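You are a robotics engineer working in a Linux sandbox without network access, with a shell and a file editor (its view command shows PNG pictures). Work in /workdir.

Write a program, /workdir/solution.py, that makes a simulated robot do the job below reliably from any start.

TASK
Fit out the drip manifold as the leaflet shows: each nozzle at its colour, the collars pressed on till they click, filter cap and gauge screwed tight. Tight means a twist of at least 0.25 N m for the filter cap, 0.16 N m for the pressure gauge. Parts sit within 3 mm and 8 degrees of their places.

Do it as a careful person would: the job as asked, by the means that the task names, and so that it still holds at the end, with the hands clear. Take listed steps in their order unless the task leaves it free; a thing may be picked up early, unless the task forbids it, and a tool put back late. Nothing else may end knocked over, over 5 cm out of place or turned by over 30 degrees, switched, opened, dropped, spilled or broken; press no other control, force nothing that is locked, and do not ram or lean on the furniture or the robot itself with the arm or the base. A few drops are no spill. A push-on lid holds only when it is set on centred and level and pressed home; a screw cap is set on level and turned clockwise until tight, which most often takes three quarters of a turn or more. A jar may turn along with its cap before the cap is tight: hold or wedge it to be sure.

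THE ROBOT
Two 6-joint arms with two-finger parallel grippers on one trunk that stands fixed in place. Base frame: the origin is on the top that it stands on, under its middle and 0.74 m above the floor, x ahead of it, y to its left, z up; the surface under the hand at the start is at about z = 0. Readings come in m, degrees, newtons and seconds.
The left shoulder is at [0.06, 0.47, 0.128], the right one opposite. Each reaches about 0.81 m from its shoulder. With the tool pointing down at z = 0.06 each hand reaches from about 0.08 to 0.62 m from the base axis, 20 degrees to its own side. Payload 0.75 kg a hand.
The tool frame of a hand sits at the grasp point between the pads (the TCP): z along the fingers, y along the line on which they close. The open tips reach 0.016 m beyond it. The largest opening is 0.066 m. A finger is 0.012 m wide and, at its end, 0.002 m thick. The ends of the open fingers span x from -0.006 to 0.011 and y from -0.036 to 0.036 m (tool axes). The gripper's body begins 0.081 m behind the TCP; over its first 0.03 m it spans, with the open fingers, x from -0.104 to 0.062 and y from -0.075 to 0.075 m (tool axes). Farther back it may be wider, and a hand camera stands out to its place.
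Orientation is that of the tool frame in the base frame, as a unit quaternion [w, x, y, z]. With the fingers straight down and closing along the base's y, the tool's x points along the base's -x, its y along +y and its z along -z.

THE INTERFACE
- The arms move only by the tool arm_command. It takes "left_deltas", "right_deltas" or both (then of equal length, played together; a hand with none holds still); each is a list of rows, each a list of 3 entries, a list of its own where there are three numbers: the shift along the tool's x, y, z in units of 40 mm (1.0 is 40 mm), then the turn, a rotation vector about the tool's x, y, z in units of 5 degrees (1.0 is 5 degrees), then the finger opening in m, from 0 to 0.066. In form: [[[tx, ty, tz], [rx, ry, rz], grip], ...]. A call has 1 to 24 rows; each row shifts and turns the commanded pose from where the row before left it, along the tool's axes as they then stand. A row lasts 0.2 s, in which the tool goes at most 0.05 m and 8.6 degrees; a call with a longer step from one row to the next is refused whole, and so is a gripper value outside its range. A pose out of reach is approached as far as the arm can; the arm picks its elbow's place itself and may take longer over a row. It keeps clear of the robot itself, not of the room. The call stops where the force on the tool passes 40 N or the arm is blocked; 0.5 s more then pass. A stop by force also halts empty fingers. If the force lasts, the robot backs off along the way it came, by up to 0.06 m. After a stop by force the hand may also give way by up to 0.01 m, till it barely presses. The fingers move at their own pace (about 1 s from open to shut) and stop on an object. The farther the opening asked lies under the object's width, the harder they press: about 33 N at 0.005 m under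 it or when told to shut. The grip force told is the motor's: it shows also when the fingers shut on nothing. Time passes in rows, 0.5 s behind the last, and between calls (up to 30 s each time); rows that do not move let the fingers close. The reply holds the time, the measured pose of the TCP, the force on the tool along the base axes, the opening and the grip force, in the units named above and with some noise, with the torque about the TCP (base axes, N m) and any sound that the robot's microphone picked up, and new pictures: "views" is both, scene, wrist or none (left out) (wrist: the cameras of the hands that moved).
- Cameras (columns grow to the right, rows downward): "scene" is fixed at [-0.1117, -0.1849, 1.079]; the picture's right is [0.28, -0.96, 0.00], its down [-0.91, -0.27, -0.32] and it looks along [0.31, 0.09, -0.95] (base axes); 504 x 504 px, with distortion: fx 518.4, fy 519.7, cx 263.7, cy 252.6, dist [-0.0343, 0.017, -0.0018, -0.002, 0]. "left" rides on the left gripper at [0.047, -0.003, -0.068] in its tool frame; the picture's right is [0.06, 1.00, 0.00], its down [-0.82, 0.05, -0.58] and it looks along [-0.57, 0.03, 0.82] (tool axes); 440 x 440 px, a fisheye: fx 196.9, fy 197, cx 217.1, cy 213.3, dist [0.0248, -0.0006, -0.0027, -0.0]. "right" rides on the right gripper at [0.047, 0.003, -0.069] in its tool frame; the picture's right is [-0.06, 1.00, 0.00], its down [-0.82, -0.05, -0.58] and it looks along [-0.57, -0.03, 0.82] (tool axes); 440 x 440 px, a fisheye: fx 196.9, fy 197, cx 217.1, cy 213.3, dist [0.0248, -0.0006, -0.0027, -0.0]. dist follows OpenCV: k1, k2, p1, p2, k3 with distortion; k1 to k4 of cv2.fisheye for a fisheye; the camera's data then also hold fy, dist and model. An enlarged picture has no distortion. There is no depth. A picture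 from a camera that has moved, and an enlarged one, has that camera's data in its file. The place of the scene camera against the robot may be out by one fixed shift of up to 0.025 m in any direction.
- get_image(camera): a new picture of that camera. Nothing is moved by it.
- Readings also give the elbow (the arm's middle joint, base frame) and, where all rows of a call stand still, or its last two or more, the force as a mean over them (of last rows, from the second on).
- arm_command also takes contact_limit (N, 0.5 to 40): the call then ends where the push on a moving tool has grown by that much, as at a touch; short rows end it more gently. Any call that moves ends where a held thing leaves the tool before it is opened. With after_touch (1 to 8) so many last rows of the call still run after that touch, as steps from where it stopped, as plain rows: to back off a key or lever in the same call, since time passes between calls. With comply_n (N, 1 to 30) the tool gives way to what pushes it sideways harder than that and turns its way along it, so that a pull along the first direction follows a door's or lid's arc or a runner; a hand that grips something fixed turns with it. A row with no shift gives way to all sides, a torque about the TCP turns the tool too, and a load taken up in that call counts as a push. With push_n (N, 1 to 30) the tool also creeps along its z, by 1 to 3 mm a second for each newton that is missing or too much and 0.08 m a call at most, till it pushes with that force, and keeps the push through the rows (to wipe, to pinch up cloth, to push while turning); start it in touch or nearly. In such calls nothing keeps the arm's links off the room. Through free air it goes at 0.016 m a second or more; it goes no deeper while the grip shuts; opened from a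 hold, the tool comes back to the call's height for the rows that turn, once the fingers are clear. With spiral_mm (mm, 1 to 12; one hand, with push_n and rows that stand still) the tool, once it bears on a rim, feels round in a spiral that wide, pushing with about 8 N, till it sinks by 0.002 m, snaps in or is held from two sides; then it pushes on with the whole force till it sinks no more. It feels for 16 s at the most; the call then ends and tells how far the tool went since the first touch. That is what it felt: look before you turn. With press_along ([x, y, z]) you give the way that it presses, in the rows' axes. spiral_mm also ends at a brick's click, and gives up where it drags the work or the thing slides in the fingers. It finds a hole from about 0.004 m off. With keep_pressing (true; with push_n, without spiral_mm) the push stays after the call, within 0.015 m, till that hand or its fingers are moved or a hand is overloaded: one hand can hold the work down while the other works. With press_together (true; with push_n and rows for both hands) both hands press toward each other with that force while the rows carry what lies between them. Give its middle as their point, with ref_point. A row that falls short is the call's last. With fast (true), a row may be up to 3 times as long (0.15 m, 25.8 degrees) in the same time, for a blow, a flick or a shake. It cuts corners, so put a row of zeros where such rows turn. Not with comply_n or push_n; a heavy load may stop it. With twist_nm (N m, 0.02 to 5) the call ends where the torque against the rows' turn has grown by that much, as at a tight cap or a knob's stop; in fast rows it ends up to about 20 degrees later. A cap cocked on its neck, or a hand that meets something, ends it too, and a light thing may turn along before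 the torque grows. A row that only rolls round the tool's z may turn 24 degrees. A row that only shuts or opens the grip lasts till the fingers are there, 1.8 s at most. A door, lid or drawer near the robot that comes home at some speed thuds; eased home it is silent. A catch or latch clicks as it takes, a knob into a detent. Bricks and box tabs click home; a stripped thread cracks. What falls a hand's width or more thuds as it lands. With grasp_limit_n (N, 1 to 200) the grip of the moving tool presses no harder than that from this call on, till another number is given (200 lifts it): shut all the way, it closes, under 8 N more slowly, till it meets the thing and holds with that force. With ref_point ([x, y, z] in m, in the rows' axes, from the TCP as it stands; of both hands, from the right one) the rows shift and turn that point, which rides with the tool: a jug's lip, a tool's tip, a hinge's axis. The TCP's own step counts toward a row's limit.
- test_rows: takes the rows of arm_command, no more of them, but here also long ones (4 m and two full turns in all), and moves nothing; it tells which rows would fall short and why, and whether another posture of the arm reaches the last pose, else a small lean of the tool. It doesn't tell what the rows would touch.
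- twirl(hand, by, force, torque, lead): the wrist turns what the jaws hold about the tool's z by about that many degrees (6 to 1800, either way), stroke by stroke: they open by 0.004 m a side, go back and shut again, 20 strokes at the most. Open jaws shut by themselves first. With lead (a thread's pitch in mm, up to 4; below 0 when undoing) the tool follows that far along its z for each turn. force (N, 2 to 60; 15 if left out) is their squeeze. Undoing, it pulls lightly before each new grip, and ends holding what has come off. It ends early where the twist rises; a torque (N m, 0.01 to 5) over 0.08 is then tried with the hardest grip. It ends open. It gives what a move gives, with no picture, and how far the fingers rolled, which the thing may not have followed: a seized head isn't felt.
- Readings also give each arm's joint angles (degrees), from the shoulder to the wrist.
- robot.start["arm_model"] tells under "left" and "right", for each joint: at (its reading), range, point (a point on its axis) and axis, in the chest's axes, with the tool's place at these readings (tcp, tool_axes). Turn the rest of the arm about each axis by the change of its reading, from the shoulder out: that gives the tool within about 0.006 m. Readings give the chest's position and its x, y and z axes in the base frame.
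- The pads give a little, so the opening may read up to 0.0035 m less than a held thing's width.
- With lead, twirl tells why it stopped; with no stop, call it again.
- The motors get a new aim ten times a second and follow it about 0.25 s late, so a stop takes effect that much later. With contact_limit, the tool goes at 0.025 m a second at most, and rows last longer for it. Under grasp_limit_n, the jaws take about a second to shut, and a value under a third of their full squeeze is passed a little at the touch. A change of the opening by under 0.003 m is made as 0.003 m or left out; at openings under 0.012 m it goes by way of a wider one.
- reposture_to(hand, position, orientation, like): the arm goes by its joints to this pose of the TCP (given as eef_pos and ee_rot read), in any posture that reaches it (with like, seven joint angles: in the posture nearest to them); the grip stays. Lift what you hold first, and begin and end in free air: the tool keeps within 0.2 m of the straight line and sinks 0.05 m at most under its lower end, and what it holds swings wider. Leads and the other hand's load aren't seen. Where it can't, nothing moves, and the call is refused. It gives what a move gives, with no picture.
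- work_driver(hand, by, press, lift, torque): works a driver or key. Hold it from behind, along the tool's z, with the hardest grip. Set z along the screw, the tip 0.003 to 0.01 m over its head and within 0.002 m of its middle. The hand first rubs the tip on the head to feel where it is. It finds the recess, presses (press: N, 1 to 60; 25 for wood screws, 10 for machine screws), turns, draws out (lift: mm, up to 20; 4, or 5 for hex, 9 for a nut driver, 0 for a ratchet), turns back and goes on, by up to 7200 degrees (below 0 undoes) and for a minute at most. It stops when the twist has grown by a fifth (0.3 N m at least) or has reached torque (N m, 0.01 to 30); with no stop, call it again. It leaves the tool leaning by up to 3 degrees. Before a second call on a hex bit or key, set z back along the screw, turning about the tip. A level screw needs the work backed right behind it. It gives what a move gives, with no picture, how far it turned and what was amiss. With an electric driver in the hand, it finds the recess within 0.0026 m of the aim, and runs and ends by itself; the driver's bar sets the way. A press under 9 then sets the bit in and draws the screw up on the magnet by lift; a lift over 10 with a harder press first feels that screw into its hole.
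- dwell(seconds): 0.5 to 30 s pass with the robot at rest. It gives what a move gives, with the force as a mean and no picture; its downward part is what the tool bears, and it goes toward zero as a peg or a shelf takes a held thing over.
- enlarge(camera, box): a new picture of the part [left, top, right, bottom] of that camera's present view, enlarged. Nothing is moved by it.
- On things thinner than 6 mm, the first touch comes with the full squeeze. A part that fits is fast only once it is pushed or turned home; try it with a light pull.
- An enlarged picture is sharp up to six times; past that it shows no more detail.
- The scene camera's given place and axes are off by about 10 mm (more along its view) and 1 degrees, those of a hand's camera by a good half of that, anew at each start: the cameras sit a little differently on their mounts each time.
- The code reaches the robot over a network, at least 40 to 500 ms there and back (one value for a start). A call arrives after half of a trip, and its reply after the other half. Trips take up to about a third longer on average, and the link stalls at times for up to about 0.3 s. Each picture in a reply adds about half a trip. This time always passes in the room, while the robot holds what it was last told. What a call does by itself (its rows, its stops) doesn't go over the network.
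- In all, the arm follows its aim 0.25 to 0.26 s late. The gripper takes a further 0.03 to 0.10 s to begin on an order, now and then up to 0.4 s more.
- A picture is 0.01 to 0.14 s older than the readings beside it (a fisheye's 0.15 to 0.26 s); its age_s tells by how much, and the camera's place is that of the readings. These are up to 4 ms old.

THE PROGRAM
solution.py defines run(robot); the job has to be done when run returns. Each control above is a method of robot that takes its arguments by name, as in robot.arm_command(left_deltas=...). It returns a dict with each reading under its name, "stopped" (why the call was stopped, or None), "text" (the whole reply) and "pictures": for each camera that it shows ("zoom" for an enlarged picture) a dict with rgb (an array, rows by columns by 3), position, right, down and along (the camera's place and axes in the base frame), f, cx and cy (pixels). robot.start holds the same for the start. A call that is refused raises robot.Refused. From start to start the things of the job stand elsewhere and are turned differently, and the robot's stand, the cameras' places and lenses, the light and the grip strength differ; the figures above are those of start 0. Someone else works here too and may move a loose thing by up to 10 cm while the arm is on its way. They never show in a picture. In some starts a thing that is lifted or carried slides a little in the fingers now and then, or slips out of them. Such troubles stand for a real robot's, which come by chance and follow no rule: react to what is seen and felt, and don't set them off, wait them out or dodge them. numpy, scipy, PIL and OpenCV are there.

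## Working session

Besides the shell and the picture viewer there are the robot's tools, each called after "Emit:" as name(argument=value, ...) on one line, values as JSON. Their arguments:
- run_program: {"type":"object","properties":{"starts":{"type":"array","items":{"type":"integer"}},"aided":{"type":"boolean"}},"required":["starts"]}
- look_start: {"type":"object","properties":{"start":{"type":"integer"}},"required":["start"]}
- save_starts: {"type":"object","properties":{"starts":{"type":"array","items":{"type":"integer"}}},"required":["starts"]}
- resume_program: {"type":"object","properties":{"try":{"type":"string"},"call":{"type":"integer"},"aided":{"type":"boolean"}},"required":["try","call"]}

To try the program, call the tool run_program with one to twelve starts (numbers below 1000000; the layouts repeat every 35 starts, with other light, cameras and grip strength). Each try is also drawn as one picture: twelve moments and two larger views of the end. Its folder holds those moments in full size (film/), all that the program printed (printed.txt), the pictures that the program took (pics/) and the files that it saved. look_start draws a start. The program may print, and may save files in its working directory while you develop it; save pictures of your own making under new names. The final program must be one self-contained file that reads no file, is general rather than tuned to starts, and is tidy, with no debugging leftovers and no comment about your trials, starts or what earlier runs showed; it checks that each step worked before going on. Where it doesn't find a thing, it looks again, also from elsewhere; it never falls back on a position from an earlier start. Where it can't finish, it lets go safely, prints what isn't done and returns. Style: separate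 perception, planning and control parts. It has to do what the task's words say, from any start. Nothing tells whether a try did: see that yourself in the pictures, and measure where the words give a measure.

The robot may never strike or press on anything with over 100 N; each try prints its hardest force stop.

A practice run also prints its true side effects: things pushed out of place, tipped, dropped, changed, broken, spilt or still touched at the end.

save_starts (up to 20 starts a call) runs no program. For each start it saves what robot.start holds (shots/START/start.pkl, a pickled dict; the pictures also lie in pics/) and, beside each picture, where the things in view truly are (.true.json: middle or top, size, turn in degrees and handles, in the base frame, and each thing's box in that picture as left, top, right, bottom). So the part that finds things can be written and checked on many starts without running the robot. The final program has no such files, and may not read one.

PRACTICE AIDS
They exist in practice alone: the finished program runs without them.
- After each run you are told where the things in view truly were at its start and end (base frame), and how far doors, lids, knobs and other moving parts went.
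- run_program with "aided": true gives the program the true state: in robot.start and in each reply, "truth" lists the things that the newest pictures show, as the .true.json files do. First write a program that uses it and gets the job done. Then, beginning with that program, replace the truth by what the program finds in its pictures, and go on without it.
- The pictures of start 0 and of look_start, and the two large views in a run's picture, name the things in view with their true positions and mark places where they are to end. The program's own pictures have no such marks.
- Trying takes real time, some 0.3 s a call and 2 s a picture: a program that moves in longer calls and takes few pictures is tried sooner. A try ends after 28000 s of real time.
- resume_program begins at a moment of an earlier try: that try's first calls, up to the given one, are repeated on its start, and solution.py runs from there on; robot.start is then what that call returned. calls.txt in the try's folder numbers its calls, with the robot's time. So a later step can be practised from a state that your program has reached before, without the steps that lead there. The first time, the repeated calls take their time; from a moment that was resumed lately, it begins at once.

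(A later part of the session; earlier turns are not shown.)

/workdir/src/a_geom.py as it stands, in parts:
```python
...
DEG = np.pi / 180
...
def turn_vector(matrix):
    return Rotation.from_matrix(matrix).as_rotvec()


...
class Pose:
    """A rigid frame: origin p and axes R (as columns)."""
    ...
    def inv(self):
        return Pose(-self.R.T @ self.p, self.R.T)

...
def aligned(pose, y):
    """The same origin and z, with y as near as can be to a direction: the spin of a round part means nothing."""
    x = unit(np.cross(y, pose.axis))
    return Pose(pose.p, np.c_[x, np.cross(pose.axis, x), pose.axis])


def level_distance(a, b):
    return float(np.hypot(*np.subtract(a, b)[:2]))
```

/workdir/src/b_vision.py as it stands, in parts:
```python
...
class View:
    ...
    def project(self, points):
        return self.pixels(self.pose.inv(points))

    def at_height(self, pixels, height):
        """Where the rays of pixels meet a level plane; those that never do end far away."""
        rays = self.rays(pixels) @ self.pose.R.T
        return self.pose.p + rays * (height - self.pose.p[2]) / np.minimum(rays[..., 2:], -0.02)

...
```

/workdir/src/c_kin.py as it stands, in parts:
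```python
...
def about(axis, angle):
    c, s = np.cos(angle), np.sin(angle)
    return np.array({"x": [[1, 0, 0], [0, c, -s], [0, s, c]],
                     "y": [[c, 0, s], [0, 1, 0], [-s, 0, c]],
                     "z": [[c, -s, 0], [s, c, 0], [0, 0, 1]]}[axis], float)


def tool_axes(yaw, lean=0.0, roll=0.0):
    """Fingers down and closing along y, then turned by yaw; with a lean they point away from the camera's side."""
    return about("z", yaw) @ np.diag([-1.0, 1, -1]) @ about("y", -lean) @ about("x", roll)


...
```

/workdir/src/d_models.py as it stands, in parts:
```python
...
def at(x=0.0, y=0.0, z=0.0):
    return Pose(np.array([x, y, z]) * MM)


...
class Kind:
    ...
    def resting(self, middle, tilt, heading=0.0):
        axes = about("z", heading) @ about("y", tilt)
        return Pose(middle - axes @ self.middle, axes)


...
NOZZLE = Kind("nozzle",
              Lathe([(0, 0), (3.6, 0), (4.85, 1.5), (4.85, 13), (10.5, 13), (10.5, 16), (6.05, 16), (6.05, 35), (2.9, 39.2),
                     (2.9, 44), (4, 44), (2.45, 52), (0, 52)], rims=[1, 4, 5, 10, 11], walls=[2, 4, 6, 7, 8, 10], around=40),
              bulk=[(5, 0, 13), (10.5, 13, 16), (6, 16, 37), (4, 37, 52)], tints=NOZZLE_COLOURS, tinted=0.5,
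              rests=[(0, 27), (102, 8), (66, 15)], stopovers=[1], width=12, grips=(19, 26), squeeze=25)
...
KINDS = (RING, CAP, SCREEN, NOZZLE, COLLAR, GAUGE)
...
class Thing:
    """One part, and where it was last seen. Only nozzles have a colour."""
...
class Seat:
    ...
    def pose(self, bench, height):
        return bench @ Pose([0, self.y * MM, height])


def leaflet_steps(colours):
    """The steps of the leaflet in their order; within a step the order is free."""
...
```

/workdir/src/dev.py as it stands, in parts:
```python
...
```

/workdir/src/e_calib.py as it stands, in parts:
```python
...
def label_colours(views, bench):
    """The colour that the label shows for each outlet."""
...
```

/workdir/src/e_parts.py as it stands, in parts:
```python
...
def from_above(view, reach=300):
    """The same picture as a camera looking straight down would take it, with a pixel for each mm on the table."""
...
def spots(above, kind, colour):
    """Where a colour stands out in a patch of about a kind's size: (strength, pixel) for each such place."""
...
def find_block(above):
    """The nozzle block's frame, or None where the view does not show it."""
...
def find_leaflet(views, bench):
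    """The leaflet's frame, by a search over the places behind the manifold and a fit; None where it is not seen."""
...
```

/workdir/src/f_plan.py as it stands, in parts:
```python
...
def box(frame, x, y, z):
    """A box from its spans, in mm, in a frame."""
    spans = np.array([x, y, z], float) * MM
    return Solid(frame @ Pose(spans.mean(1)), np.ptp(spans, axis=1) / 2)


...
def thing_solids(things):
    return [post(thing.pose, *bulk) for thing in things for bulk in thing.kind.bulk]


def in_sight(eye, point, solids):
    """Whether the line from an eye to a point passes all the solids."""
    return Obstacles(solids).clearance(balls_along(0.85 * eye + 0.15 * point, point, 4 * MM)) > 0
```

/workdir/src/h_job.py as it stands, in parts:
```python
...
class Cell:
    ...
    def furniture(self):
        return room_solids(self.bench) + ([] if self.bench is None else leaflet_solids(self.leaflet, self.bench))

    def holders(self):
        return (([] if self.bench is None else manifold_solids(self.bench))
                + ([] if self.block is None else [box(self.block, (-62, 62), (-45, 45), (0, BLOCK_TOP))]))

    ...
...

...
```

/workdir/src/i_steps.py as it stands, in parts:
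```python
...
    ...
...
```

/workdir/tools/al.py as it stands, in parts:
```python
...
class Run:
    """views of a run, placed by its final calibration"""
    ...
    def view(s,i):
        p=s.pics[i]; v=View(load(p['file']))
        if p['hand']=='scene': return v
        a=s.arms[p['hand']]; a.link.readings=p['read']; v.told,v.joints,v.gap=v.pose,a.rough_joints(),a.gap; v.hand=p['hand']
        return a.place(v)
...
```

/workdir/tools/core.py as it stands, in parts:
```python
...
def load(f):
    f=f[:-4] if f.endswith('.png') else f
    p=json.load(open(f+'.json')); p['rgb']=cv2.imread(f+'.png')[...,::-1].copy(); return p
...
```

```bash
                    and obstacles.clearance(np.array([[*spot[:2], 0.01, 0.0]]), 0.08) > 0.072):
                found.append(spot)
        return found

    # Getting about

    @staticmethod
    def parking(arm):
        return Pose(arm.nominal.shoulder * [1, 1, 0] + [0.33, 0, 0.26], tool_axes(0))

    def travel(self, arm, tool, margin=0.02, opening=None, load=NO_LOAD):
        """Takes a hand to a pose by a clear way, after parking the other one, and sets the fingers as it goes."""
        if self.active not in (None, arm):
            self.park(self.active)
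        self.active = arm
        goal = arm.linkage.inverse(tool)
        if not within_limits(goal):
            raise Setback("a pose is out of reach")
        body = Body(arm.linkage, max(arm.gap, opening or 0), load)
        route = plan_high_route(body, arm.joints, goal, self.obstacles(arm), margin)
        if route is None:
            raise Setback("no clear way was found")
        arm.opening = opening or arm.opening
        stopped = arm.drive(timed(arm.linkage, route, 0.03 if len(load) else 0.04))
        if stopped:
            raise Setback(stopped)

    def park(self, arm):
        self.travel(arm, self.parking(arm), opening=OPEN)
        self.active = None

    def face(self, point, distance):
        """Brings a hand's camera over a point and returns that arm, or None where neither gets there."""
        options = []
        for arm in self.arms:
            look = plan_look(arm.linkage, arm.mount, arm.lens.rays(SIGHT), point, distance, self.obstacles(arm), arm.joints)
            options.append(look and (look[0] + 0.7 * (arm is not self.active), look[1], arm))
        if cheapest(options) is None:
            return None
        _, tool, arm = cheapest(options)
        self.travel(arm, tool, 0.03, OPEN)
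        return arm

    # Finding the manifold

    def calibrate(self):
        """Finds the manifold, and by it and by the fingers how the arms truly stand. Returns the label's colours."""
        looks, fingers = [], {}
        for arm in self.arms:
            self.park(arm)
        for arm in self.arms:
            own = self.sight_manifold(arm)
            steps = [arm.told_mount.step_to(look.read.inv @ look.wide.told) for look in own]
            arm.told_mount = arm.told_mount.nudged(np.mean(steps, axis=0))
            fingers[arm] = find_mount([look.wide for look in own] + [arm.look((117, 130, 317, 330))], arm.told_mount)
            arm.mount = fingers[arm].pose.inv
            looks += own
        self.adjust(self.arms, looks, fingers)
        for look in looks:
            look.fit(self.bench)
        misfits = self.adjust(self.arms, looks, fingers)
        note("calibrated", self.bench.p / MM, len(misfits), misfits.max(), [fit.support for fit in fingers.values()])  #DEV
        if np.median(misfits) > 2.5:
            raise Setback("the pictures of the manifold do not agree")
        self.leaflet = find_leaflet([look.wide for look in looks], self.bench)
        return label_colours([look.close for look in looks], self.bench)

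    def sight_manifold(self, arm):
        """Looks for the manifold with one hand, and then at it from many sides."""
        side, looks = -arm.linkage.sign, []
        for x, y, z in ((0.3, 0.03, 0.21), (0.3, 0.15, 0.28), (0.22, 0.05, 0.25), (0.38, 0.1, 0.27)):
            self.travel(arm, Pose([x, side * (y + 0.08 * (side < 0)), z], tool_axes(0, 0, side * 15 * DEG)), 0.04)
            looks.append(Sighting(arm, self.bench))
            if looks[-1].seen is not None:
                break
        else:
            raise Setback("the manifold was not found")
        self.bench = self.bench or looks[-1].wide.pose @ looks[-1].seen
        self.adjust([arm], looks, {})
        for x, y, z, yaw, lean, roll in SIGHTING_POSES:
            tool = self.bench @ Pose(at(x, y if side > 0 else 90 - y, z).p, tool_axes(side * yaw * DEG, lean * DEG, side * roll * DEG))
            if within_limits(arm.linkage.inverse(tool)):
                self.travel(arm, tool, 0.04)
                looks.append(Sighting(arm, self.bench))
        return looks

    def adjust(self, arms, looks, fingers):
        sightings = [(look.arm, look.arm.place(look.wide).joints, look.seen) for look in looks if look.seen is not None]
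        self.bench, misfits = calibrate(arms, sightings, fingers, self.bench)
        for look in looks:
            look.arm.place(look.wide)
            look.arm.place(look.close)
        return misfits

    # Finding the parts

    def missing(self, seats):
        """The kinds and colours of which fewer parts are known to lie about than these seats need."""
        lack = Counter((seat.kind, seat.colour) for seat in seats) - Counter((thing.kind, thing.colour) for thing in self.loose)
        return sorted(lack, key=lambda item: KINDS.index(item[0]))

    def search(self, seats, points, thorough):
        """Looks at one point after another till a part is known for each seat."""
        for point in points:
            if self.missing(seats):
                arm = self.face(point, 0.25 if thorough else 0.31)
                if arm is not None:
                    self.scan(arm, seats, point, thorough)

    def on_table(self, places):
        return [self.bench(at(x, y).p) for x, y in places]

    def scan(self, arm, seats, centre, thorough):
        """Takes a wide picture, and a close one of each patch of colour in it that no known thing accounts for."""
        above = from_above(arm.look())
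        eye = above.pose.p
        if self.block is None and not self.fitted:
            self.block = find_block(above)
        for kind, colour in self.missing(seats):
            found = [spot for name in kind.tints_of(colour)[:1 + thorough] for spot in spots(above, kind, name)]
            for strength, pixel in sorted(found, key=lambda spot: -spot[0])[:40]:
                point = above.at_height(pixel, kind.rests[0][1])
                known = self.furniture() + thing_solids(self.loose + self.fitted)
                if not thorough:
                    known += [box(self.bench, (-53, -28), (-141, 141), (0, 17))] if kind is NOZZLE else self.holders()
                if (level_distance(point, centre) < 0.23 and (thorough or strength > 1.3) and in_sight(eye, point, known)
                        and (kind, colour) in self.missing(seats)):
                    close = arm.look_at(point, kind.size + 0.025)
                    self.add(recognise(close, kind, colour, eye, point, self.floors(point), self.blockers(point)))

    def add(self, thing):
        """Takes a newly seen part on the list, unless it is where another thing is known to be."""
        if thing is not None and Obstacles(thing_solids(self.loose + self.fitted) + manifold_solids(self.bench)
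                                           + self.furniture()).clearance(np.r_[thing.middle, 0][None]) > 2 * MM:
            self.loose.append(thing)
            if thing.kind is RING and not self.ring_board:
                self.ring_board = [post(Pose(thing.middle * [1, 1, 0]), 90, 0, 30)]


class Sighting:
    """A wide and a close picture from one hand, and the manifold's pose in the camera's frame if they show it."""

    def __init__(self, arm, bench):
        self.arm, self.read = arm, arm.read_tool()
        self.wide, self.close = arm.look(), arm.look(WIDE)
        self.seen = None
        self.fit(bench)

    def fit(self, bench):
        fit = find_manifold(self.wide, self.close, bench)
        self.seen = fit and self.wide.pose.inv @ fit.pose
E
cat > src/i_steps.py <<'E'


# ----------------------------------------------------------------------------
# The job
# ----------------------------------------------------------------------------

ROLL_END = 150 * DEG
TWIST_MARGIN = 1.75             # a screw is tightened to this multiple of its least torque, as friction blurs the reading


class Fitter:
    """Takes the parts one by one to their seats, and deals with what goes wrong on the way."""

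    def __init__(self, cell):
        self.cell = cell
        self.arm = self.thing = self.held = None        # the hand that holds a part, that part, and its pose in the tool
        self.lost_near = None                           # where a part has gone missing
        self.shunned = []                               # tool poses at which something has failed

    def do_step(self, seats):
        """Fills the seats of one step and takes them off the list; returns whether all were filled."""
        patience = 7 + len(seats)
        while seats and patience:
            patience -= 1
            try:
                self.handle_one(seats)
            except Setback as setback:
                print(f"Trying again: {setback}")
                self.recover()
        return not seats

    def handle_one(self, seats):
        """Fits one part, or sets one down so that it can be taken in a better way."""
        cell = self.cell
        self.find_parts(seats)
        thing, seat, goal, (_, grasp, arm) = self.choose(seats)
        note("==", seat and seat.name, arm.side, thing.middle / MM, thing.tilt / DEG, "lean", angle_between(grasp.pose.axis, -UP) / DEG)  #DEV
        self.pick(arm, thing, grasp)
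        if seat is None:
            self.set_down(goal)
            return
        self.put_on(seat, goal)
        cell.fitted.append(thing)
        seats.remove(seat)
        self.shunned.clear()
        print(f"Fitted: {seat.name}")

    # Choosing what to do

    def at_hand(self, seats):
        wanted = [(seat.kind, seat.colour) for seat in seats]
        return [thing for thing in self.cell.loose if (thing.kind, thing.colour) in wanted]

    def find_parts(self, seats):
        cell = self.cell
        if self.lost_near is not None:
            around = [self.lost_near * [1, 1, 0] + at(x, y).p for x, y in ((0, 0), (-70, 70), (70, -70))]
            self.lost_near = None
            cell.search(seats, around, thorough=True)
        if not self.at_hand(seats):
            cell.search(seats, cell.on_table(FIRST_SEARCH), thorough=False)
            cell.search(seats, cell.on_table(SECOND_SEARCH), thorough=True)
        if not self.at_hand(seats):
            raise Setback(f"no part was found for the {seats[0].name}")

    def in_the_way(self, arm, thing):
        """The obstacles at a part's goal. The ring is let go with one finger right beside the screen."""
        return self.cell.obstacles(arm, [thing] + (self.cell.fitted if thing.kind is RING else []))

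    def plan(self, thing, goal, stands_for=None):
        """The best way, as (cost, grasp, arm), to bring a thing to a goal, or None."""
        options, listed = [], stands_for or thing
        for arm in self.cell.arms:
            if max(level_distance(place, arm.linkage.shoulder) for place in (thing.middle, goal.poses[0].p)) < 0.72:
                move = plan_move(arm.linkage, thing, goal, self.cell.obstacles(arm, [listed]), self.in_the_way(arm, listed),
                                 arm.joints, self.shunned)
                options.append(move and (move[0] + 0.4 * (arm is not self.cell.active), move[1], arm))
        return cheapest(options)

    def choose(self, seats):
        """A thing, its seat (None if it is only to be set down), its goal, and the way there."""
        bench = self.cell.bench
        things = sorted(self.at_hand(seats), key=lambda thing: (thing.tilt > 20 * DEG, -thing.middle[1]))
        pairs = [(thing, [seat for seat in seats if seat.colour == thing.colour][:2]) for thing in things]
        for thing, fitting in pairs:
            for seat in fitting:
                way = self.plan(thing, seat_goal(seat, bench))
                if way:
                    return thing, seat, seat_goal(seat, bench), way
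        for thing, fitting in pairs:
            for goal in self.stopovers(thing, fitting[0]):
                way = self.plan(thing, goal)
                if way:
                    return thing, None, goal, way
        raise Setback(f"no way was found to take a {things[0].kind.name} to its seat")

    def stopovers(self, thing, seat):
        """Goals on the table from which a part can be taken to its seat, or where it is at least nearer to upright."""
        kind, final = thing.kind, seat_goal(seat, self.cell.bench)
        spots_near = self.cell.free_spots(0.5 * (thing.middle + self.cell.bench(at(-260, seat.y).p)))
        for rest in kind.stopovers:
            for spot in spots_near:
                headings = [heading for heading in (YAWS[::3] if rest[0] else YAWS[:1])
                            if self.plan(Thing(kind, kind.resting(spot + rest[1] * UP, rest[0], heading)), final, thing)]
                if headings and rest[0]:
                    yield table_goal(kind, spot, rest, headings)
                elif headings or rest[0] < thing.tilt - 45 * DEG:
                    yield table_goal(kind, spot, rest)

    # Taking and carrying

    def pick(self, arm, thing, grasp):
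        cell, kind = self.cell, thing.kind
        cell.travel(arm, level_frame(thing.pose) @ grasp.pose @ Pose(-(grasp.back + 0.015) * UP), opening=grasp.opening)
        self.look_again(arm, thing)
        frame = level_frame(thing.pose)
        tool = frame @ grasp.pose
        self.shunned.append(tool)
        near = tool @ Pose(-grasp.back * UP)
        arm.go(near)
        arm.centre(near, tolerance=0.8 * MM)
        arm.go(tool @ at(z=-4), 0.008)
        arm.advance(arm.miss(tool), tool, learn=False)
        note("pick miss", arm.miss(tool) / MM, (arm.joints / DEG).round())  #DEV
        held = aligned(arm.tool.inv @ frame, [0, 1, 0])
        arm.set_fingers(0, kind.squeeze)
        note("gap", arm.gap / MM, arm.reading("gripper_force"))  #DEV
        if not arm.holds(kind):
            arm.set_fingers(grasp.opening)
            arm.go(near, 0.008)
            raise Setback(f"the fingers did not get hold of the {kind.name}")
        cell.loose.remove(thing)
        self.arm, self.thing, self.held = arm, thing, held.shifted([0, kind.aside - held(kind.grips[0] * UP)[1], 0])
        self.shunned.pop()
        arm.go(arm.tool.shifted(0.03 * UP), 0.008)

    def look_again(self, arm, thing):
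        """Finds a part anew from close by; it may have been moved since it was seen."""
        cell, point = self.cell, thing.middle
        view = arm.look_at(point, thing.kind.size + 0.018)
        seen = recognise(view, thing.kind, thing.colour, view.pose.p, point, cell.floors(point), cell.blockers(point, [thing]), thing.pose)
        if seen is None:
            cell.loose.remove(thing)
            self.shunned.append(arm.tool)
            self.lost_near = point
            raise Setback(f"a {thing.kind.name} is no longer where it was")
        before, thing.pose = thing.pose, seen.pose
        if level_distance(point, thing.middle) > 0.008 or np.linalg.norm(level_frame(before).step_to(level_frame(seen.pose))[3:]) > 12 * DEG:
            raise Setback(f"a {thing.kind.name} lies otherwise than it seemed to")

    def hover(self, goal):
        """Carries the held part over a goal and sees how it sits in the fingers. Returns its pose there and the picture."""
        cell, arm, kind = self.cell, self.arm, self.thing.kind
        for _ in range(4):
            self.check_hold()
            placing = plan_placing(arm.linkage, kind, self.held, goal, self.in_the_way(arm, self.thing), arm.joints, self.shunned)
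            if placing is None:
                raise Setback(f"the {kind.name} cannot be put there as it is held")
            place = placing[1]
            cell.travel(arm, (place @ self.held.inv).shifted(goal.rise * UP), load=load_balls(kind, self.held))
            view = arm.look_at([arm.tool(self.held(kind.middle)), place.p + goal.rise * UP - 0.025 * UP], max(kind.size + 0.006, 0.036))
            self.check_hold()
            before, seen = self.held, find_held(view, kind, self.held)
            if seen is None:
                self.shunned.append(place @ self.held.inv)
                continue
            self.held = seen
            if np.linalg.norm(seen.p - before.p) < 0.006 and angle_between(seen.axis, before.axis) < 8 * DEG:
                return place, view
        raise Setback(f"it is not clear how the {kind.name} sits in the fingers")

    def check_hold(self):
        if not self.arm.holds(self.thing.kind):
            raise Setback(f"the {self.thing.kind.name} has left the fingers")

    def let_go(self, rise):
        """Opens the fingers a little and draws the hand up. Returns the arm."""
        arm, kind = self.arm, self.thing.kind
        self.thing.pose = arm.tool @ self.held
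        self.arm = self.thing = self.held = None
        arm.set_fingers(kind.width + (0.0034 if kind is RING else 0.008))
        arm.go(arm.tool.shifted(rise * UP), 0.01)
        return arm

    def set_down(self, goal):
        place, _ = self.hover(goal)
        self.arm.sink(place @ self.held.inv, [place.p[2] + 0.004], self.held.p)
        self.check_hold()
        self.cell.loose.append(self.thing)
        self.let_go(0.04)

    # Fitting

    def put_on(self, seat, goal):
        """Lowers the held part on its seat, makes it fast in the way of its kind, and sees that it sits there."""
        cell, arm, thing, kind = self.cell, self.arm, self.thing, seat.kind
        for _ in range(3):
            place, view = self.hover(goal)
            if seat.twist and (np.hypot(*self.held.p[:2]) > 3.5 * MM or angle_between(self.held.axis, -UP) > 5 * DEG):
                raise Setback(f"the {kind.name} is held askew")
            others = [(other.kind.shape, other.pose) for other in cell.fitted]
            bench = find_bench(view, cell.bench, others + [(kind.shape, view.tool @ self.held)])
            target = place.shifted(bench.p - cell.bench.p) @ self.held.inv
            clicks = cell.link.clicks
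            height = arm.sink(target, seat.gates, self.held.p)
            self.check_hold()
            if height < 3.5 * MM or cell.link.clicks > clicks:
                break
            self.shunned.append(target)
            arm.go(target.shifted(goal.rise * UP), 0.008)
        else:
            raise Setback(f"the {seat.name} does not go on")
        if seat.twist:
            self.screw(seat, bench)
        elif kind is COLLAR:
            self.press_till_click(arm, self.held.p, clicks, (16, 26))
        self.let_go(goal.rise)
        self.finish(arm, thing, seat, bench, clicks)

    def finish(self, arm, thing, seat, bench, clicks):
        """Looks at a part that was let go on its seat, and pushes a ring or a collar home where it is not yet."""
        cell, kind, home = self.cell, seat.kind, seat.pose(bench, seat.home)
        for _ in range(4):
            view = arm.look_at(home(kind.middle), kind.size + 0.016)
            pose = find_on_seat(view, seat, bench, [(MANIFOLD, bench)] + [(other.kind.shape, other.pose) for other in cell.fitted])
            if pose is None:
                break
            thing.pose = pose
            sits = np.linalg.norm(pose.p - home.p) < 3 * MM and angle_between(pose.axis, UP) < 6 * DEG
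            if sits and (kind is not COLLAR or cell.link.clicks > clicks):
                thing.pose = seat.pose(cell.bench, seat.home)
                return
            if kind not in (RING, COLLAR):
                break
            self.push_down(arm, thing, seat, bench, clicks)
        if pose is None:
            self.lost_near = home.p
        else:
            cell.loose.append(thing)
        raise Setback(f"the {seat.name} does not sit as it should")

    def push_down(self, arm, thing, seat, bench, clicks):
        """Pushes on a ring or a collar with both fingertips, one on either side of what it goes round."""
        cell, kind = self.cell, seat.kind
        opening, top = (0.046, seat.home + kind.height) if kind is RING else (0.018, seat.landing + kind.height)
        body, obstacles, options = Body(arm.linkage, opening), cell.obstacles(arm), []
        for yaw in YAWS:
            for lean in np.array([0, -12, 12]) * DEG:
                axes = tool_axes(yaw, lean)
                tool = Pose(seat.pose(bench, top + 5 * MM * abs(np.sin(lean))).p - axes @ PAD, axes)
                cost = rate_poses(body, [tool, tool.shifted(0.05 * UP)], obstacles, arm.joints, 0.3 * MM)
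                if cost is not None:
                    options.append((cost + 10 * abs(lean) + 15 * abs(thing.pose.axis @ tool_axes(yaw)[:, 0]), tool))
        if not options:
            raise Setback(f"the {seat.name} cannot be reached")
        tool = cheapest(options)[1]
        above = tool.shifted((seat.gates[0] + 0.02 - top) * UP)
        cell.travel(arm, above, 0.01)
        arm.set_fingers(opening)
        arm.sink(tool, [seat.gates[0]] + [NECK_TOP * MM] * (kind is RING))
        if kind is COLLAR:
            self.press_till_click(arm, PAD, clicks, (18, 28, 36))
        else:
            arm.press(5, PAD)
        arm.go(above, 0.01)
        arm.set_fingers(OPEN)

    def press_till_click(self, arm, point, clicks, forces):
        for force in forces:
            if self.cell.link.clicks == clicks:
                arm.press(force, point)

    def screw(self, seat, bench):
        """Turns the held part on, stroke by stroke, and then slowly till the wrist feels that it is tight."""
        arm, kind = self.arm, seat.kind
        centre, grip = seat.pose(bench, 0).p, arm.tool.p[2] - seat.landing

        def regrip(foot, squeeze):
            arm.set_fingers(kind.width + 0.009)
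            arm.roll(-ROLL_END - arm.roll_angle)
            tool = Pose(centre + (foot + grip) * UP, turn_between(arm.tool.axis, -UP) @ arm.tool.R)
            arm.advance(arm.miss(tool, TIP * UP), tool, TIP * UP)
            arm.centre(tool, TIP * UP, 0.7 * MM)
            arm.set_fingers(0, squeeze)
            self.check_hold()

        arm.press(4, self.held.p)
        turned = 0.0
        for _ in range(8):
            start = arm.roll_angle
            stopped = arm.roll(ROLL_END - start, twist_nm=0.6 * seat.twist + 0.03)
            turned += arm.roll_angle - start
            note("stroke", turned / DEG, arm.reading("wrist_torque"), arm.reading("wrist_force"), (arm.tool(TIP * UP) - centre) / MM)  #DEV
            regrip(max(seat.home, seat.landing - PITCH * turned / (2 * np.pi)), 200 if stopped else 12)
            if stopped and self.tighten(TWIST_MARGIN * seat.twist):
                return
        raise Setback(f"the {kind.name} does not get tight")

    def tighten(self, torque):
        """Turns on in small steps; returns whether the torque was reached."""
        arm, trace = self.arm, []
        for _ in range(40):
            felt = abs(arm.reading("wrist_torque")[2])
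            trace.append(felt)  #DEV
            if felt > torque:
                break
            arm.roll(np.clip((torque - felt) / 0.04, 2, 7) * DEG)
        note("tighten", np.array(trace))  #DEV
        return felt > torque

    # After a setback

    def recover(self):
        """Sets down what is still held, and takes the hand up."""
        arm = self.cell.active
        try:
            if self.thing is not None and self.arm.holds(self.thing.kind):
                self.put_aside()
        except Setback as setback:
            print(f"Letting go: {setback}")
        if arm is None:
            return
        if self.thing is not None:
            self.lost_near = arm.tool.p
            self.arm = self.thing = self.held = None
            self.cell.link.call("dwell", seconds=2)
        if arm.opening == 0:
            arm.set_fingers(arm.gap + 0.009)
        try:
            arm.go(arm.tool.shifted(0.03 * UP), 0.008)
        except Setback as setback:
            print(f"The hand stays where it is: {setback}")

    def put_aside(self):
        arm, kind = self.arm, self.thing.kind
        if self.thing.kind in SCREWED and arm.tool(self.held.p)[2] < NECK_TOP * MM and abs(self.cell.bench.inv(arm.tool.p)[0]) < 0.01:
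            raise Setback(f"the {kind.name} is on its thread")
        arm.go(arm.tool.shifted(0.03 * UP), 0.008)
        for rest in kind.stopovers:
            for spot in self.cell.free_spots(arm.tool.p):
                goal = table_goal(kind, spot, rest)
                if plan_placing(arm.linkage, kind, self.held, goal, self.in_the_way(arm, self.thing), arm.joints):
                    return self.set_down(goal)
        raise Setback(f"there is no place to set the {kind.name} down")


def run(robot):
    cell = Cell(robot)
    fitter, steps = Fitter(cell), None
    try:
        steps = leaflet_steps(cell.calibrate())
        cell.search(sum(steps, []), cell.on_table(FIRST_SEARCH), thorough=False)
        survey_note(cell, steps)  #DEV
        for seats in steps:
            if not fitter.do_step(seats):
                break
    except Setback as setback:
        print(f"Giving up: {setback}")
    try:
        if cell.active is not None:
            cell.park(cell.active)
    except Setback as setback:
        print(f"The arm could not be parked: {setback}")
    undone = ["all parts"] if steps is None else [seat.name for seat in sum(steps, [])]
    print("Not done: " + ", ".join(undone) if undone else "The manifold is fitted out.")
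E
python - <<'E'
s=open('/workdir/src/d_models.py').read()
s=s.replace('''        self.width, self.grips,''','''        self.stopovers = [self.rests[i] for i in stopovers]
        self.width, self.grips,''')
s=s.replace("tinted, rests, width, grips, squeeze, aside=0.0","tinted, rests, stopovers, width, grips, squeeze, aside=0.0")
s=s.replace('''each a tilt in degrees and the height of its middle. The fingertips
    take it aside of its axis, where it is width thick, with squeeze newtons; grips are the heights for that when they
    come from its end and from its side.''','''each a tilt in degrees and the height of its middle; stopovers:
    those of them in which it can be set down. The fingertips take it aside of its axis, where it is width thick, with
    squeeze newtons; grips are the heights for that when they come from its end and from its side.''')
s=s.replace("rests=[(0, 31), (90, 15.4)],\n","rests=[(0, 31), (90, 15.4)], stopovers=[0, 1],\n")
s=s.replace("(20, 14)],\n","(20, 14)], stopovers=[1],\n")
s=s.replace("(90, 27), (180, 24)],\n","(90, 27), (180, 24)], stopovers=[0, 1],\n")
s=s.replace("(90, 21), (180, 17)], width=42","(90, 21), (180, 17)], stopovers=[0, 2],\n             width=42")
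s=s.replace("(66, 15)], width=12","(66, 15)], stopovers=[1], width=12")
s=s.replace("(180, 8), (90, 15)],\n","(180, 8), (90, 15)], stopovers=[0, 2],\n")
s=s.replace("SCREWED = (CAP, GAUGE)","SCREWED = (CAP, GAUGE)\nPITCH = 3 * MM")
open('/workdir/src/d_models.py','w').write(s)
E
cat > src/dev.py <<'E'


# ---------------- development only ----------------
import pickle, time, traceback
np.set_printoptions(precision=2,suppress=True,linewidth=250)
TRACE=[]; RB=[None]
def note(*a):
    rb=RB[0]; f=lambda x: f'{x:.2f}' if isinstance(x,(float,np.floating)) else str([round(float(y),2) for y in x]) if isinstance(x,list) and x and isinstance(x[0],float) else str(x)
    line=(f'[{len(rb.log)-1}] ' if rb else '')+' '.join(f(x) for x in a); TRACE.append(line)
    if rb is None: _print(line)
_print=print
def print(*a,**k):
    if RB[0] is None: return _print(*a,**k)
    note('>>',*a)
    if not str(a[0]).startswith('Fitted'): _print(f'[{len(RB[0].log)-1}]',str(a[0])[:130])
def snapshot(cell):
    P=lambda p:p and (p.p,p.R); T=lambda L:[(KINDS.index(t.kind),P(t.pose),t.colour) for t in L]
    return dict(bench=P(cell.bench),leaflet=P(cell.leaflet),block=P(cell.block),loose=T(cell.loose),fitted=T(cell.fitted),active=cell.active and cell.active.side,
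                arms={a.side:(a.offsets,P(a.mount),P(a.told_mount),a.linkage.shoulder) for a in cell.arms},aims={a.side:(a.aim,a.opening) for a in cell.arms})
def survey_note(cell,steps):
    note('survey',len(cell.loose),'missing',[(k.name,c) for k,c in cell.missing(sum(steps,[]))],''.join(s.colour[0] for s in steps[4]),'block',cell.block is not None,'leaflet',cell.leaflet is not None)
    if RB[0]: RB[0].extra['colours']=[s.colour for s in steps[4]]
class Log:
    def __init__(s,robot): s.r=robot; s.log=[]; s.start=robot.start; s.Refused=robot.Refused; s.extra={'states':{}}; s.add('start',{},robot.start)
    def add(s,n,k,r):
        d={a:b for a,b in r.items() if a!='pictures'}
        d['pictures']={c:{a:b for a,b in p.items() if a!='rgb'} for c,p in (r.get('pictures') or {}).items()}
        s.log.append((n,k,d))
    def __getattr__(s,n):
        def f(**k):
            r=getattr(s.r,n)(**k); s.add(n,k,r); return r
        return f
CELL=[None]; _init=Cell.__init__; _one=Fitter.handle_one; _run=run
def _cell_init(s,robot): _init(s,robot); CELL[0]=s
def _handle(s,seats):
    if RB[0]: RB[0].extra['states'][len(RB[0].log)-1]=snapshot(s.cell)
    return _one(s,seats)
Cell.__init__=_cell_init; Fitter.handle_one=_handle
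def logged(robot,body):
    rb=RB[0]=Log(robot); t=time.process_time()
    try: body(rb)
    except Exception: note(traceback.format_exc()); _print(traceback.format_exc()[-500:])
    finally:
        if CELL[0] is not None and CELL[0].bench is not None: rb.extra.update(snapshot(CELL[0]))
        note('cpu',time.process_time()-t)
        pickle.dump(rb.log,open('log.pkl','wb')); pickle.dump(rb.extra,open('extra.pkl','wb')); open('trace.txt','w').write('\n'.join(TRACE)+'\n')
def run(robot): logged(robot,_run)
def restore(rb,run,call):
    """cell and steps as they were at the start of a handle_one of an earlier run"""
    d='/workdir/runs/'+run; L=pickle.load(open(d+'/log.pkl','rb')); E=pickle.load(open(d+'/extra.pkl','rb')); X=E['states'][call]; Q=lambda p:p and Pose(*p)
    pics={h:dict(L[0][2]['pictures'][h],rgb=np.zeros((440,440,3),np.uint8)) for h in('left','right')}
    rb.start={**L[0][2],**rb.start,'pictures':pics}; rb.log=[]; rb.add('start',{},rb.start); rb.extra['colours']=E['colours']
    c=Cell(rb); c.bench,c.leaflet,c.block=Q(X['bench']),Q(X['leaflet']),Q(X['block'])
    c.link.call('dwell',seconds=0.5)
    c.loose,c.fitted=([Thing(KINDS[k],Q(p),col) for k,p,col in X[n]] for n in('loose','fitted'))
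    for a in c.arms:
        o,m,t,a.linkage.shoulder=X['arms'][a.side]; a.offsets,a.mount,a.told_mount=o,Q(m),Q(t); a.aim,a.opening=X['aims'][a.side]
        if a.side==X['active']: c.active=a
    steps=[[s for s in st if not any(t.kind is s.kind and abs(c.bench.inv(t.pose.p)[1]-s.y*MM)<.01 for t in c.fitted)] for st in leaflet_steps(E['colours'])]
    return c,steps
E
cat > mk.sh <<'E'
#!/bin/bash
# usage: mk.sh [extra files] -> solution.py (dev build);  mk.sh final -> clean build
cd /workdir/src; F="a_geom.py b_vision.py c_kin.py d_models.py e_calib.py e_parts.py f_plan.py f_grasp.py g_servo.py h_job.py i_steps.py"
if [ "$1" = final ]; then cat $F | grep -v '#DEV$' > ../solution.py; else cat $F dev.py "$@" > ../solution.py; fi; python -m py_compile ../solution.py
E
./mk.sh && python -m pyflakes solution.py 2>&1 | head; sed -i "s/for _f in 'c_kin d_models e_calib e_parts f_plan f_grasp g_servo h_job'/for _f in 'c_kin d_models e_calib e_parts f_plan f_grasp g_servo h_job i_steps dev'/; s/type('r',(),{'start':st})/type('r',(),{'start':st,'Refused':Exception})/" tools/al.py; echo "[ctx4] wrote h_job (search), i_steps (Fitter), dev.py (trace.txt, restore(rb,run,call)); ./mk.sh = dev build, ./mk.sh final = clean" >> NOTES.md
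```

```text
python3.13: No module named pyflakes
```

```bash
cd /workdir/tools && cat > r1.py <<'E'
exec(open('al.py').read())
for s in (1,7,14,16):
    R=Run(f'021_start{s}'); c=R.cell
    C=[i for i,p in enumerate(R.pics) if p['call']<R.extra['survey']]; W=[R.view(i) for i in C if not R.pics[i]['zoom']]; Z=[R.view(i) for i in C if R.pics[i]['zoom']]
    t=time.time(); c.leaflet=find_leaflet(W,R.bench); print(s,label_colours(Z,R.bench),round(time.time()-t,1))
    F=[i for i,p in enumerate(R.pics) if p['call']>=R.extra['survey'] and not p['zoom']]; A=[from_above(R.view(i)) for i in F]; del A[4]
    _n=note; note=lambda *a:print(a[1:3],end=' ')
    for a in A: c.block=find_block(a) or c.block
    note=_n; print()
    T={(t['name'],tuple(t['centre'])):t for _,t in R.extra['close']}; off=R.bench.p-([.312,-.091,0] if s!=16 else R.bench.p); hits={k:0 for k in T}; false=[]
    KN={k.name:k for k in KINDS}
    for a,P in zip(A,c.on_table([(-150,460),(150,460),(150,200),(-150,200),(-150,-80),(150,-80),(150,-340),(-130,-320)])):
        c.loose=[]
        for k in KINDS:
            for col in k.tints[:1] if k is not NOZZLE else k.tints:
                for st,px in sorted(spots(a,k,col),key=lambda x:-x[0]):
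                    point=a.at_height(px,k.rests[0][1]); known=c.furniture()+thing_solids(c.loose)+([box(c.bench,(-53,-28),(-141,141),(0,17))] if k is NOZZLE else c.holders())
                    if level_distance(point,P)<.23 and st>1.3 and in_sight(a.pose.p,point,known):
                        m=[key for key,t in T.items() if t['name'] in (k.name,col+' nozzle'*(k is NOZZLE)) and np.linalg.norm(a.project(np.array(t['centre'])+off)-px)<25]
                        if m: hits[m[0]]+=1; c.loose.append(Thing(k,Pose(np.array(m[0][1])+off-k.middle)))
                        else: false.append((k.name[-4:],round(float(st),1),*(c.bench.inv(point)[:2]*1e3).round().astype(int).tolist()))
    print('  ',' '.join(f"{k[0].split()[-1][:4]}{v}" for k,v in hits.items()),len(false),' '.join(f'{a}{b}({x},{y})' for a,b,x,y in false))
E
python r1.py 2>&1 | sed 's/np.float64//g' | cut -c1-900
```

```text
leaflet 0.81 1463 [189.08  69.16  -0.01]
1 ['green', 'red', 'red', 'yellow', 'green', 'yellow'] 2.4
(0.2713904082775116, 200) (0.2866209149360657, 200) (0.25396138429641724, 200) (0.28104034066200256, 200) (0.5049229264259338, 200) (0.27494534850120544, 200) (0.2395014464855194, 150) (0.6090699434280396, 200) 
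   scre2 cap2 ring1 gaug2 coll2 nozz2 nozz3 coll1 coll1 coll2 coll2 nozz1 nozz3 coll1 nozz2 nozz2 71 llar1.6(-51,534) llar1.3(-68,381) reen2.2(48,273) reen1.7(55,306) reen1.4(144,450) zzle4.1(128,313) llar3.3(122,280) llar2.6(116,467) llar2.3(92,340) llar2.3(165,458) llar2.0(103,398) llar1.7(137,331) llar1.7(-29,515) llar1.5(152,388) reen3.5(-35,215) reen2.9(46,166) reen2.5(-38,167) reen2.3(46,262) reen1.7(136,398) reen1.5(56,114) zzle3.5(-36,81) zzle3.6(-5,303) zzle1.7(-22,176) zzle3.8(-34,125) llar3.3(124,288) llar2.1(153,394) llar2.1(105,403) llar1.8(94,339) llar1.7(140,337) reen3.2(-51,209) reen3.2(-55,267) reen2.7(-55,164) reen2.5(-26,116) reen2.2(-26,80) zzle3.6(-45,83) zzle3.5(-46,26) zzle4.1(7,300) zzle3.3(-46,-5) zzle2.5(31,172) zzle3.6(-45,127) zzle3.6(-45,114) ring5.6(-134,-185) reen2.3(-23,-98) reen2.2(-24,-149) reen2.1(-24,54) reen2.0(-24,96) reen1.6(-24,-28) zzle3.6(-43,71)
leaflet 0.81 1533 [188.99  71.59   0.66]
7 ['green', 'red', 'red', 'yellow', 'green', 'yellow'] 2.3
(0.29714512825012207, 200) (0.35221603512763977, 200) (0.33768680691719055, 176) (0.24962753057479858, 200) (0.8132138252258301, 200) (0.5366352796554565, 180) (0.9281437397003174, 167) (0.6549999713897705, 200) 
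   cap2 scre1 ring1 gaug1 nozz2 nozz3 coll2 coll1 coll2 coll2 coll2 nozz2 nozz3 nozz1 coll1 nozz2 70 llar3.3(22,462) llar2.2(-83,504) reen2.6(54,255) llar2.7(105,362) llar2.5(155,357) llar1.9(97,287) llar1.5(-58,380) llar1.4(148,285) ring4.0(100,327) reen3.6(-34,212) reen2.9(45,167) reen2.4(-38,167) reen2.2(47,258) reen2.1(32,222) zzle3.6(-34,76) zzle3.6(-5,302) zzle1.7(-22,174) zzle3.8(-33,126) llar2.6(126,333) llar2.4(95,234) llar2.4(138,228) llar2.3(156,356) llar1.9(146,291) llar1.7(98,293) llar1.7(100,361) reen3.3(-50,209) reen3.0(-56,266) reen2.6(-25,120) reen2.5(-26,76) zzle3.6(-44,82) zzle3.5(-45,25) zzle4.1(6,297) zzle2.4(30,170) zzle3.5(-45,112) zzle3.5(-45,127) ring4.6(-42,-176) ring4.2(32,-189) reen2.4(-24,-97) reen2.4(-25,98) reen2.1(-24,55) zzle3.6(-43,13) zzle3.5(-43,71) zzle3.6(-43,-17) zzle3.5(-44,-120) zzle3.5(-44,-106) zzle3.5(-44,-32) zzle3.5(-43,-76) zzle3.5(-43,-61) 
leaflet 0.79 1509 [188.16 125.92  -0.02]
14 ['green', 'red', 'red', 'yellow', 'green', 'yellow'] 2.3
(0.25679993629455566, 200) (0.2717382609844208, 200) (0.25335371494293213, 200) (0.2701042890548706, 195) (0.8758713006973267, 200) (0.6097716093063354, 154) (0.8081112504005432, 157) (0.8600000143051147, 200) 
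   cap2 scre1 ring2 coll2 gaug2 leaf0 nozz2 nozz3 coll1 coll1 coll1 coll2 nozz3 nozz3 nozz2 coll1 nozz2 64 zzle1.9(30,456) llar2.2(-68,473) llar2.0(44,426) llar1.6(-67,380) llar1.5(26,470) llar1.4(-77,506) reen2.2(28,303) llar3.2(114,242) llar2.5(71,503) llar2.4(69,366) llar2.4(110,380) llar2.3(25,490) llar2.0(50,419) llar1.9(93,436) reen3.1(50,169) reen2.4(52,270) reen2.2(34,285) zzle4.0(-33,65) zzle1.9(-26,166) zzle3.8(-32,123) llar3.6(109,272) llar2.4(71,366) llar2.4(109,379) reen3.0(-52,220) reen2.5(-24,116) reen2.3(-24,86) reen2.1(-53,269) reen2.1(38,181) reen2.0(-55,177) zzle3.6(-43,26) zzle3.6(-44,83) zzle3.5(6,299) zzle1.8(23,170) zzle3.6(-43,128) zzle3.5(-43,112) ring5.4(10,-175) ring4.1(-155,-217) reen2.3(-23,-93) reen2.2(-25,93) reen1.4(-24,59) zzle3.5(-44,72) zzle3.5(-44,13) zzle3.6(-44,-18) zzle3.5(-44,-31) zzle3.4(-44,-120) zzle3.3(-44,-105) zzle3.5(-44,102) zzle3.5(-43,-61
leaflet 0.81 1476 [188.7   68.74   0.74]
16 ['green', 'red', 'red', 'yellow', 'green', 'yellow'] 1.8
(0.27487921714782715, 200) (0.3449999988079071, 200) (0.298361212015152, 200) (0.29890891909599304, 167) (0.4814446270465851, 175) (0.5935750603675842, 199) (0.6152437925338745, 200) (0.5564765334129333, 200) 
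   cap2 ring1 gaug2 scre2 nozz2 nozz3 nozz4 coll2 coll1 coll2 coll2 coll1 nozz2 nozz2 nozz2 coll1 52 llar2.2(-340,566) llar1.7(-40,590) llar1.6(-68,378) reen2.2(54,286) reen2.2(55,313) zzle1.5(113,429) llar2.4(82,468) llar2.4(122,353) llar2.4(124,488) llar1.9(-30,587) llar1.9(113,405) llar1.8(-11,576) llar1.8(160,434) llar1.7(-59,381) llar1.4(190,377) reen3.3(49,13) reen2.5(52,271) reen2.4(35,175) reen2.4(40,189) zzle4.0(-32,71) zzle2.1(-27,170) zzle3.8(-32,126) llar2.2(148,350) llar2.2(109,411) llar2.0(189,373) reen3.5(-47,212) reen3.2(-51,266) reen2.4(-24,115) reen2.3(-24,79) reen1.4(49,126) zzle3.6(-42,81) zzle3.6(-43,25) zzle3.8(8,299) zzle2.0(26,169) zzle3.6(-43,111) zzle3.5(-43,126) reen1.9(-25,107) reen1.5(-24,65) zzle3.5(-44,72) zzle3.5(-44,15) zzle3.6(-44,-105) zzle3.6(-43,-118) zzle3.3(-44,-17) zzle3.3(-44,-30) zzle3.5(-43,118) zzle3.5(-44,102) zzle3.5(-44,-76) zzle3.5(-44,-60)
```

```bash
cd /workdir/tools && cat > r2.py <<'E'
exec(open('al.py').read())
R=Run('021_start7'); c=R.cell; KN={k.name:k for k in KINDS}
for a in c.arms: a.offsets=a.offsets*0; a.linkage.shoulder=a.nominal.shoulder
for s in map(int,sys.argv[1:]):
    T={}
    for f in glob.glob(f'../shots/{s}/pics/*.true.json'):
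        j=json.load(open(f))
        for t in (j if isinstance(j,list) else j.get('things',j)): T[(t['name'],tuple(t['centre']))]=t
    m=[k for k in T if 'manifold' in k[0]][0][1]; c.bench=Pose([m[0],m[1]-.07,0]); c.leaflet=c.bench@at(187,125 if s==14 else 70); c.block=c.bench@Pose([.004,-.264,0],about('z',np.pi/2)) if s in(7,14,19) else None
    c.loose=[]; c.fitted=[]; c.active=None
    for (n,X),t in T.items():
        k=KN.get(n,NOZZLE if n.endswith('nozzle') else None)
        if k:
            X=np.array(X); h=t['yaw']*DEG
            if 60<t['tilt']<70 and k is NOZZLE: h=np.pi/2
            c.loose.append(Thing(k,k.resting(X,t['tilt']*DEG*(t['tilt']>5),h),n.split()[0] if k is NOZZLE else None))
    F=Fitter(c); out=[]
    for seats in leaflet_steps('green red red yellow green yellow'.split()):
        for _ in range(len(seats)+3):
            if not seats: break
            t0=time.time()
            try: th,seat,goal,(cost,g,arm)=F.choose(seats)
            except Exception as e: out.append(f'FAIL({e})'); break
            c.active=arm; lean=turn_vector(tool_axes(0).T@aligned(g.pose.inv,[0,1,0]).inv.R)[1]
            out.append(f"{th.kind.name.split()[-1][:3]}{arm.side[0].upper()}{-lean/DEG:.0f}"+(f"T{th.tilt/DEG:.0f}" if th.tilt>.1 else '')+(f"c{cost:.0f}" if cost>5 else '')+('RELAY' if seat is None else '')+(f't{time.time()-t0:.0f}' if time.time()-t0>3 else ''))
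            if seat: c.loose.remove(th); th.pose=seat.pose(c.bench,seat.home); c.fitted.append(th); seats.remove(seat)
            else: th.pose=goal.poses[0]
    print(s,' '.join(out),flush=True)
E
(python r2.py 0 1 2 3 4 5 6 7 8 9 > /tmp/a.txt 2>&1 & python r2.py 10 11 12 13 14 15 16 17 18 19 > /tmp/b.txt 2>&1; wait; cat /tmp/a.txt /tmp/b.txt)
```

```text
Traceback (most recent call last):
  File "/workdir/tools/r2.py", line 9, in <module>
    m=[k for k in T if 'manifold' in k[0]][0][1]; c.bench=Pose([m[0],m[1]-.07,0]); c.leaflet=c.bench@at(187,125 if s==14 else 70); c.block=c.bench@Pose([.004,-.264,0],about('z',np.pi/2)) if s in(7,14,19) else None
      ~~~~~~~~~~~~~~~~~~~~~~~~~~~~~~~~~~~~^^^
IndexError: list index out of range
Traceback (most recent call last):
  File "/workdir/tools/r2.py", line 9, in <module>
    m=[k for k in T if 'manifold' in k[0]][0][1]; c.bench=Pose([m[0],m[1]-.07,0]); c.leaflet=c.bench@at(187,125 if s==14 else 70); c.block=c.bench@Pose([.004,-.264,0],about('z',np.pi/2)) if s in(7,14,19) else None
      ~~~~~~~~~~~~~~~~~~~~~~~~~~~~~~~~~~~~^^^
IndexError: list index out of range
```

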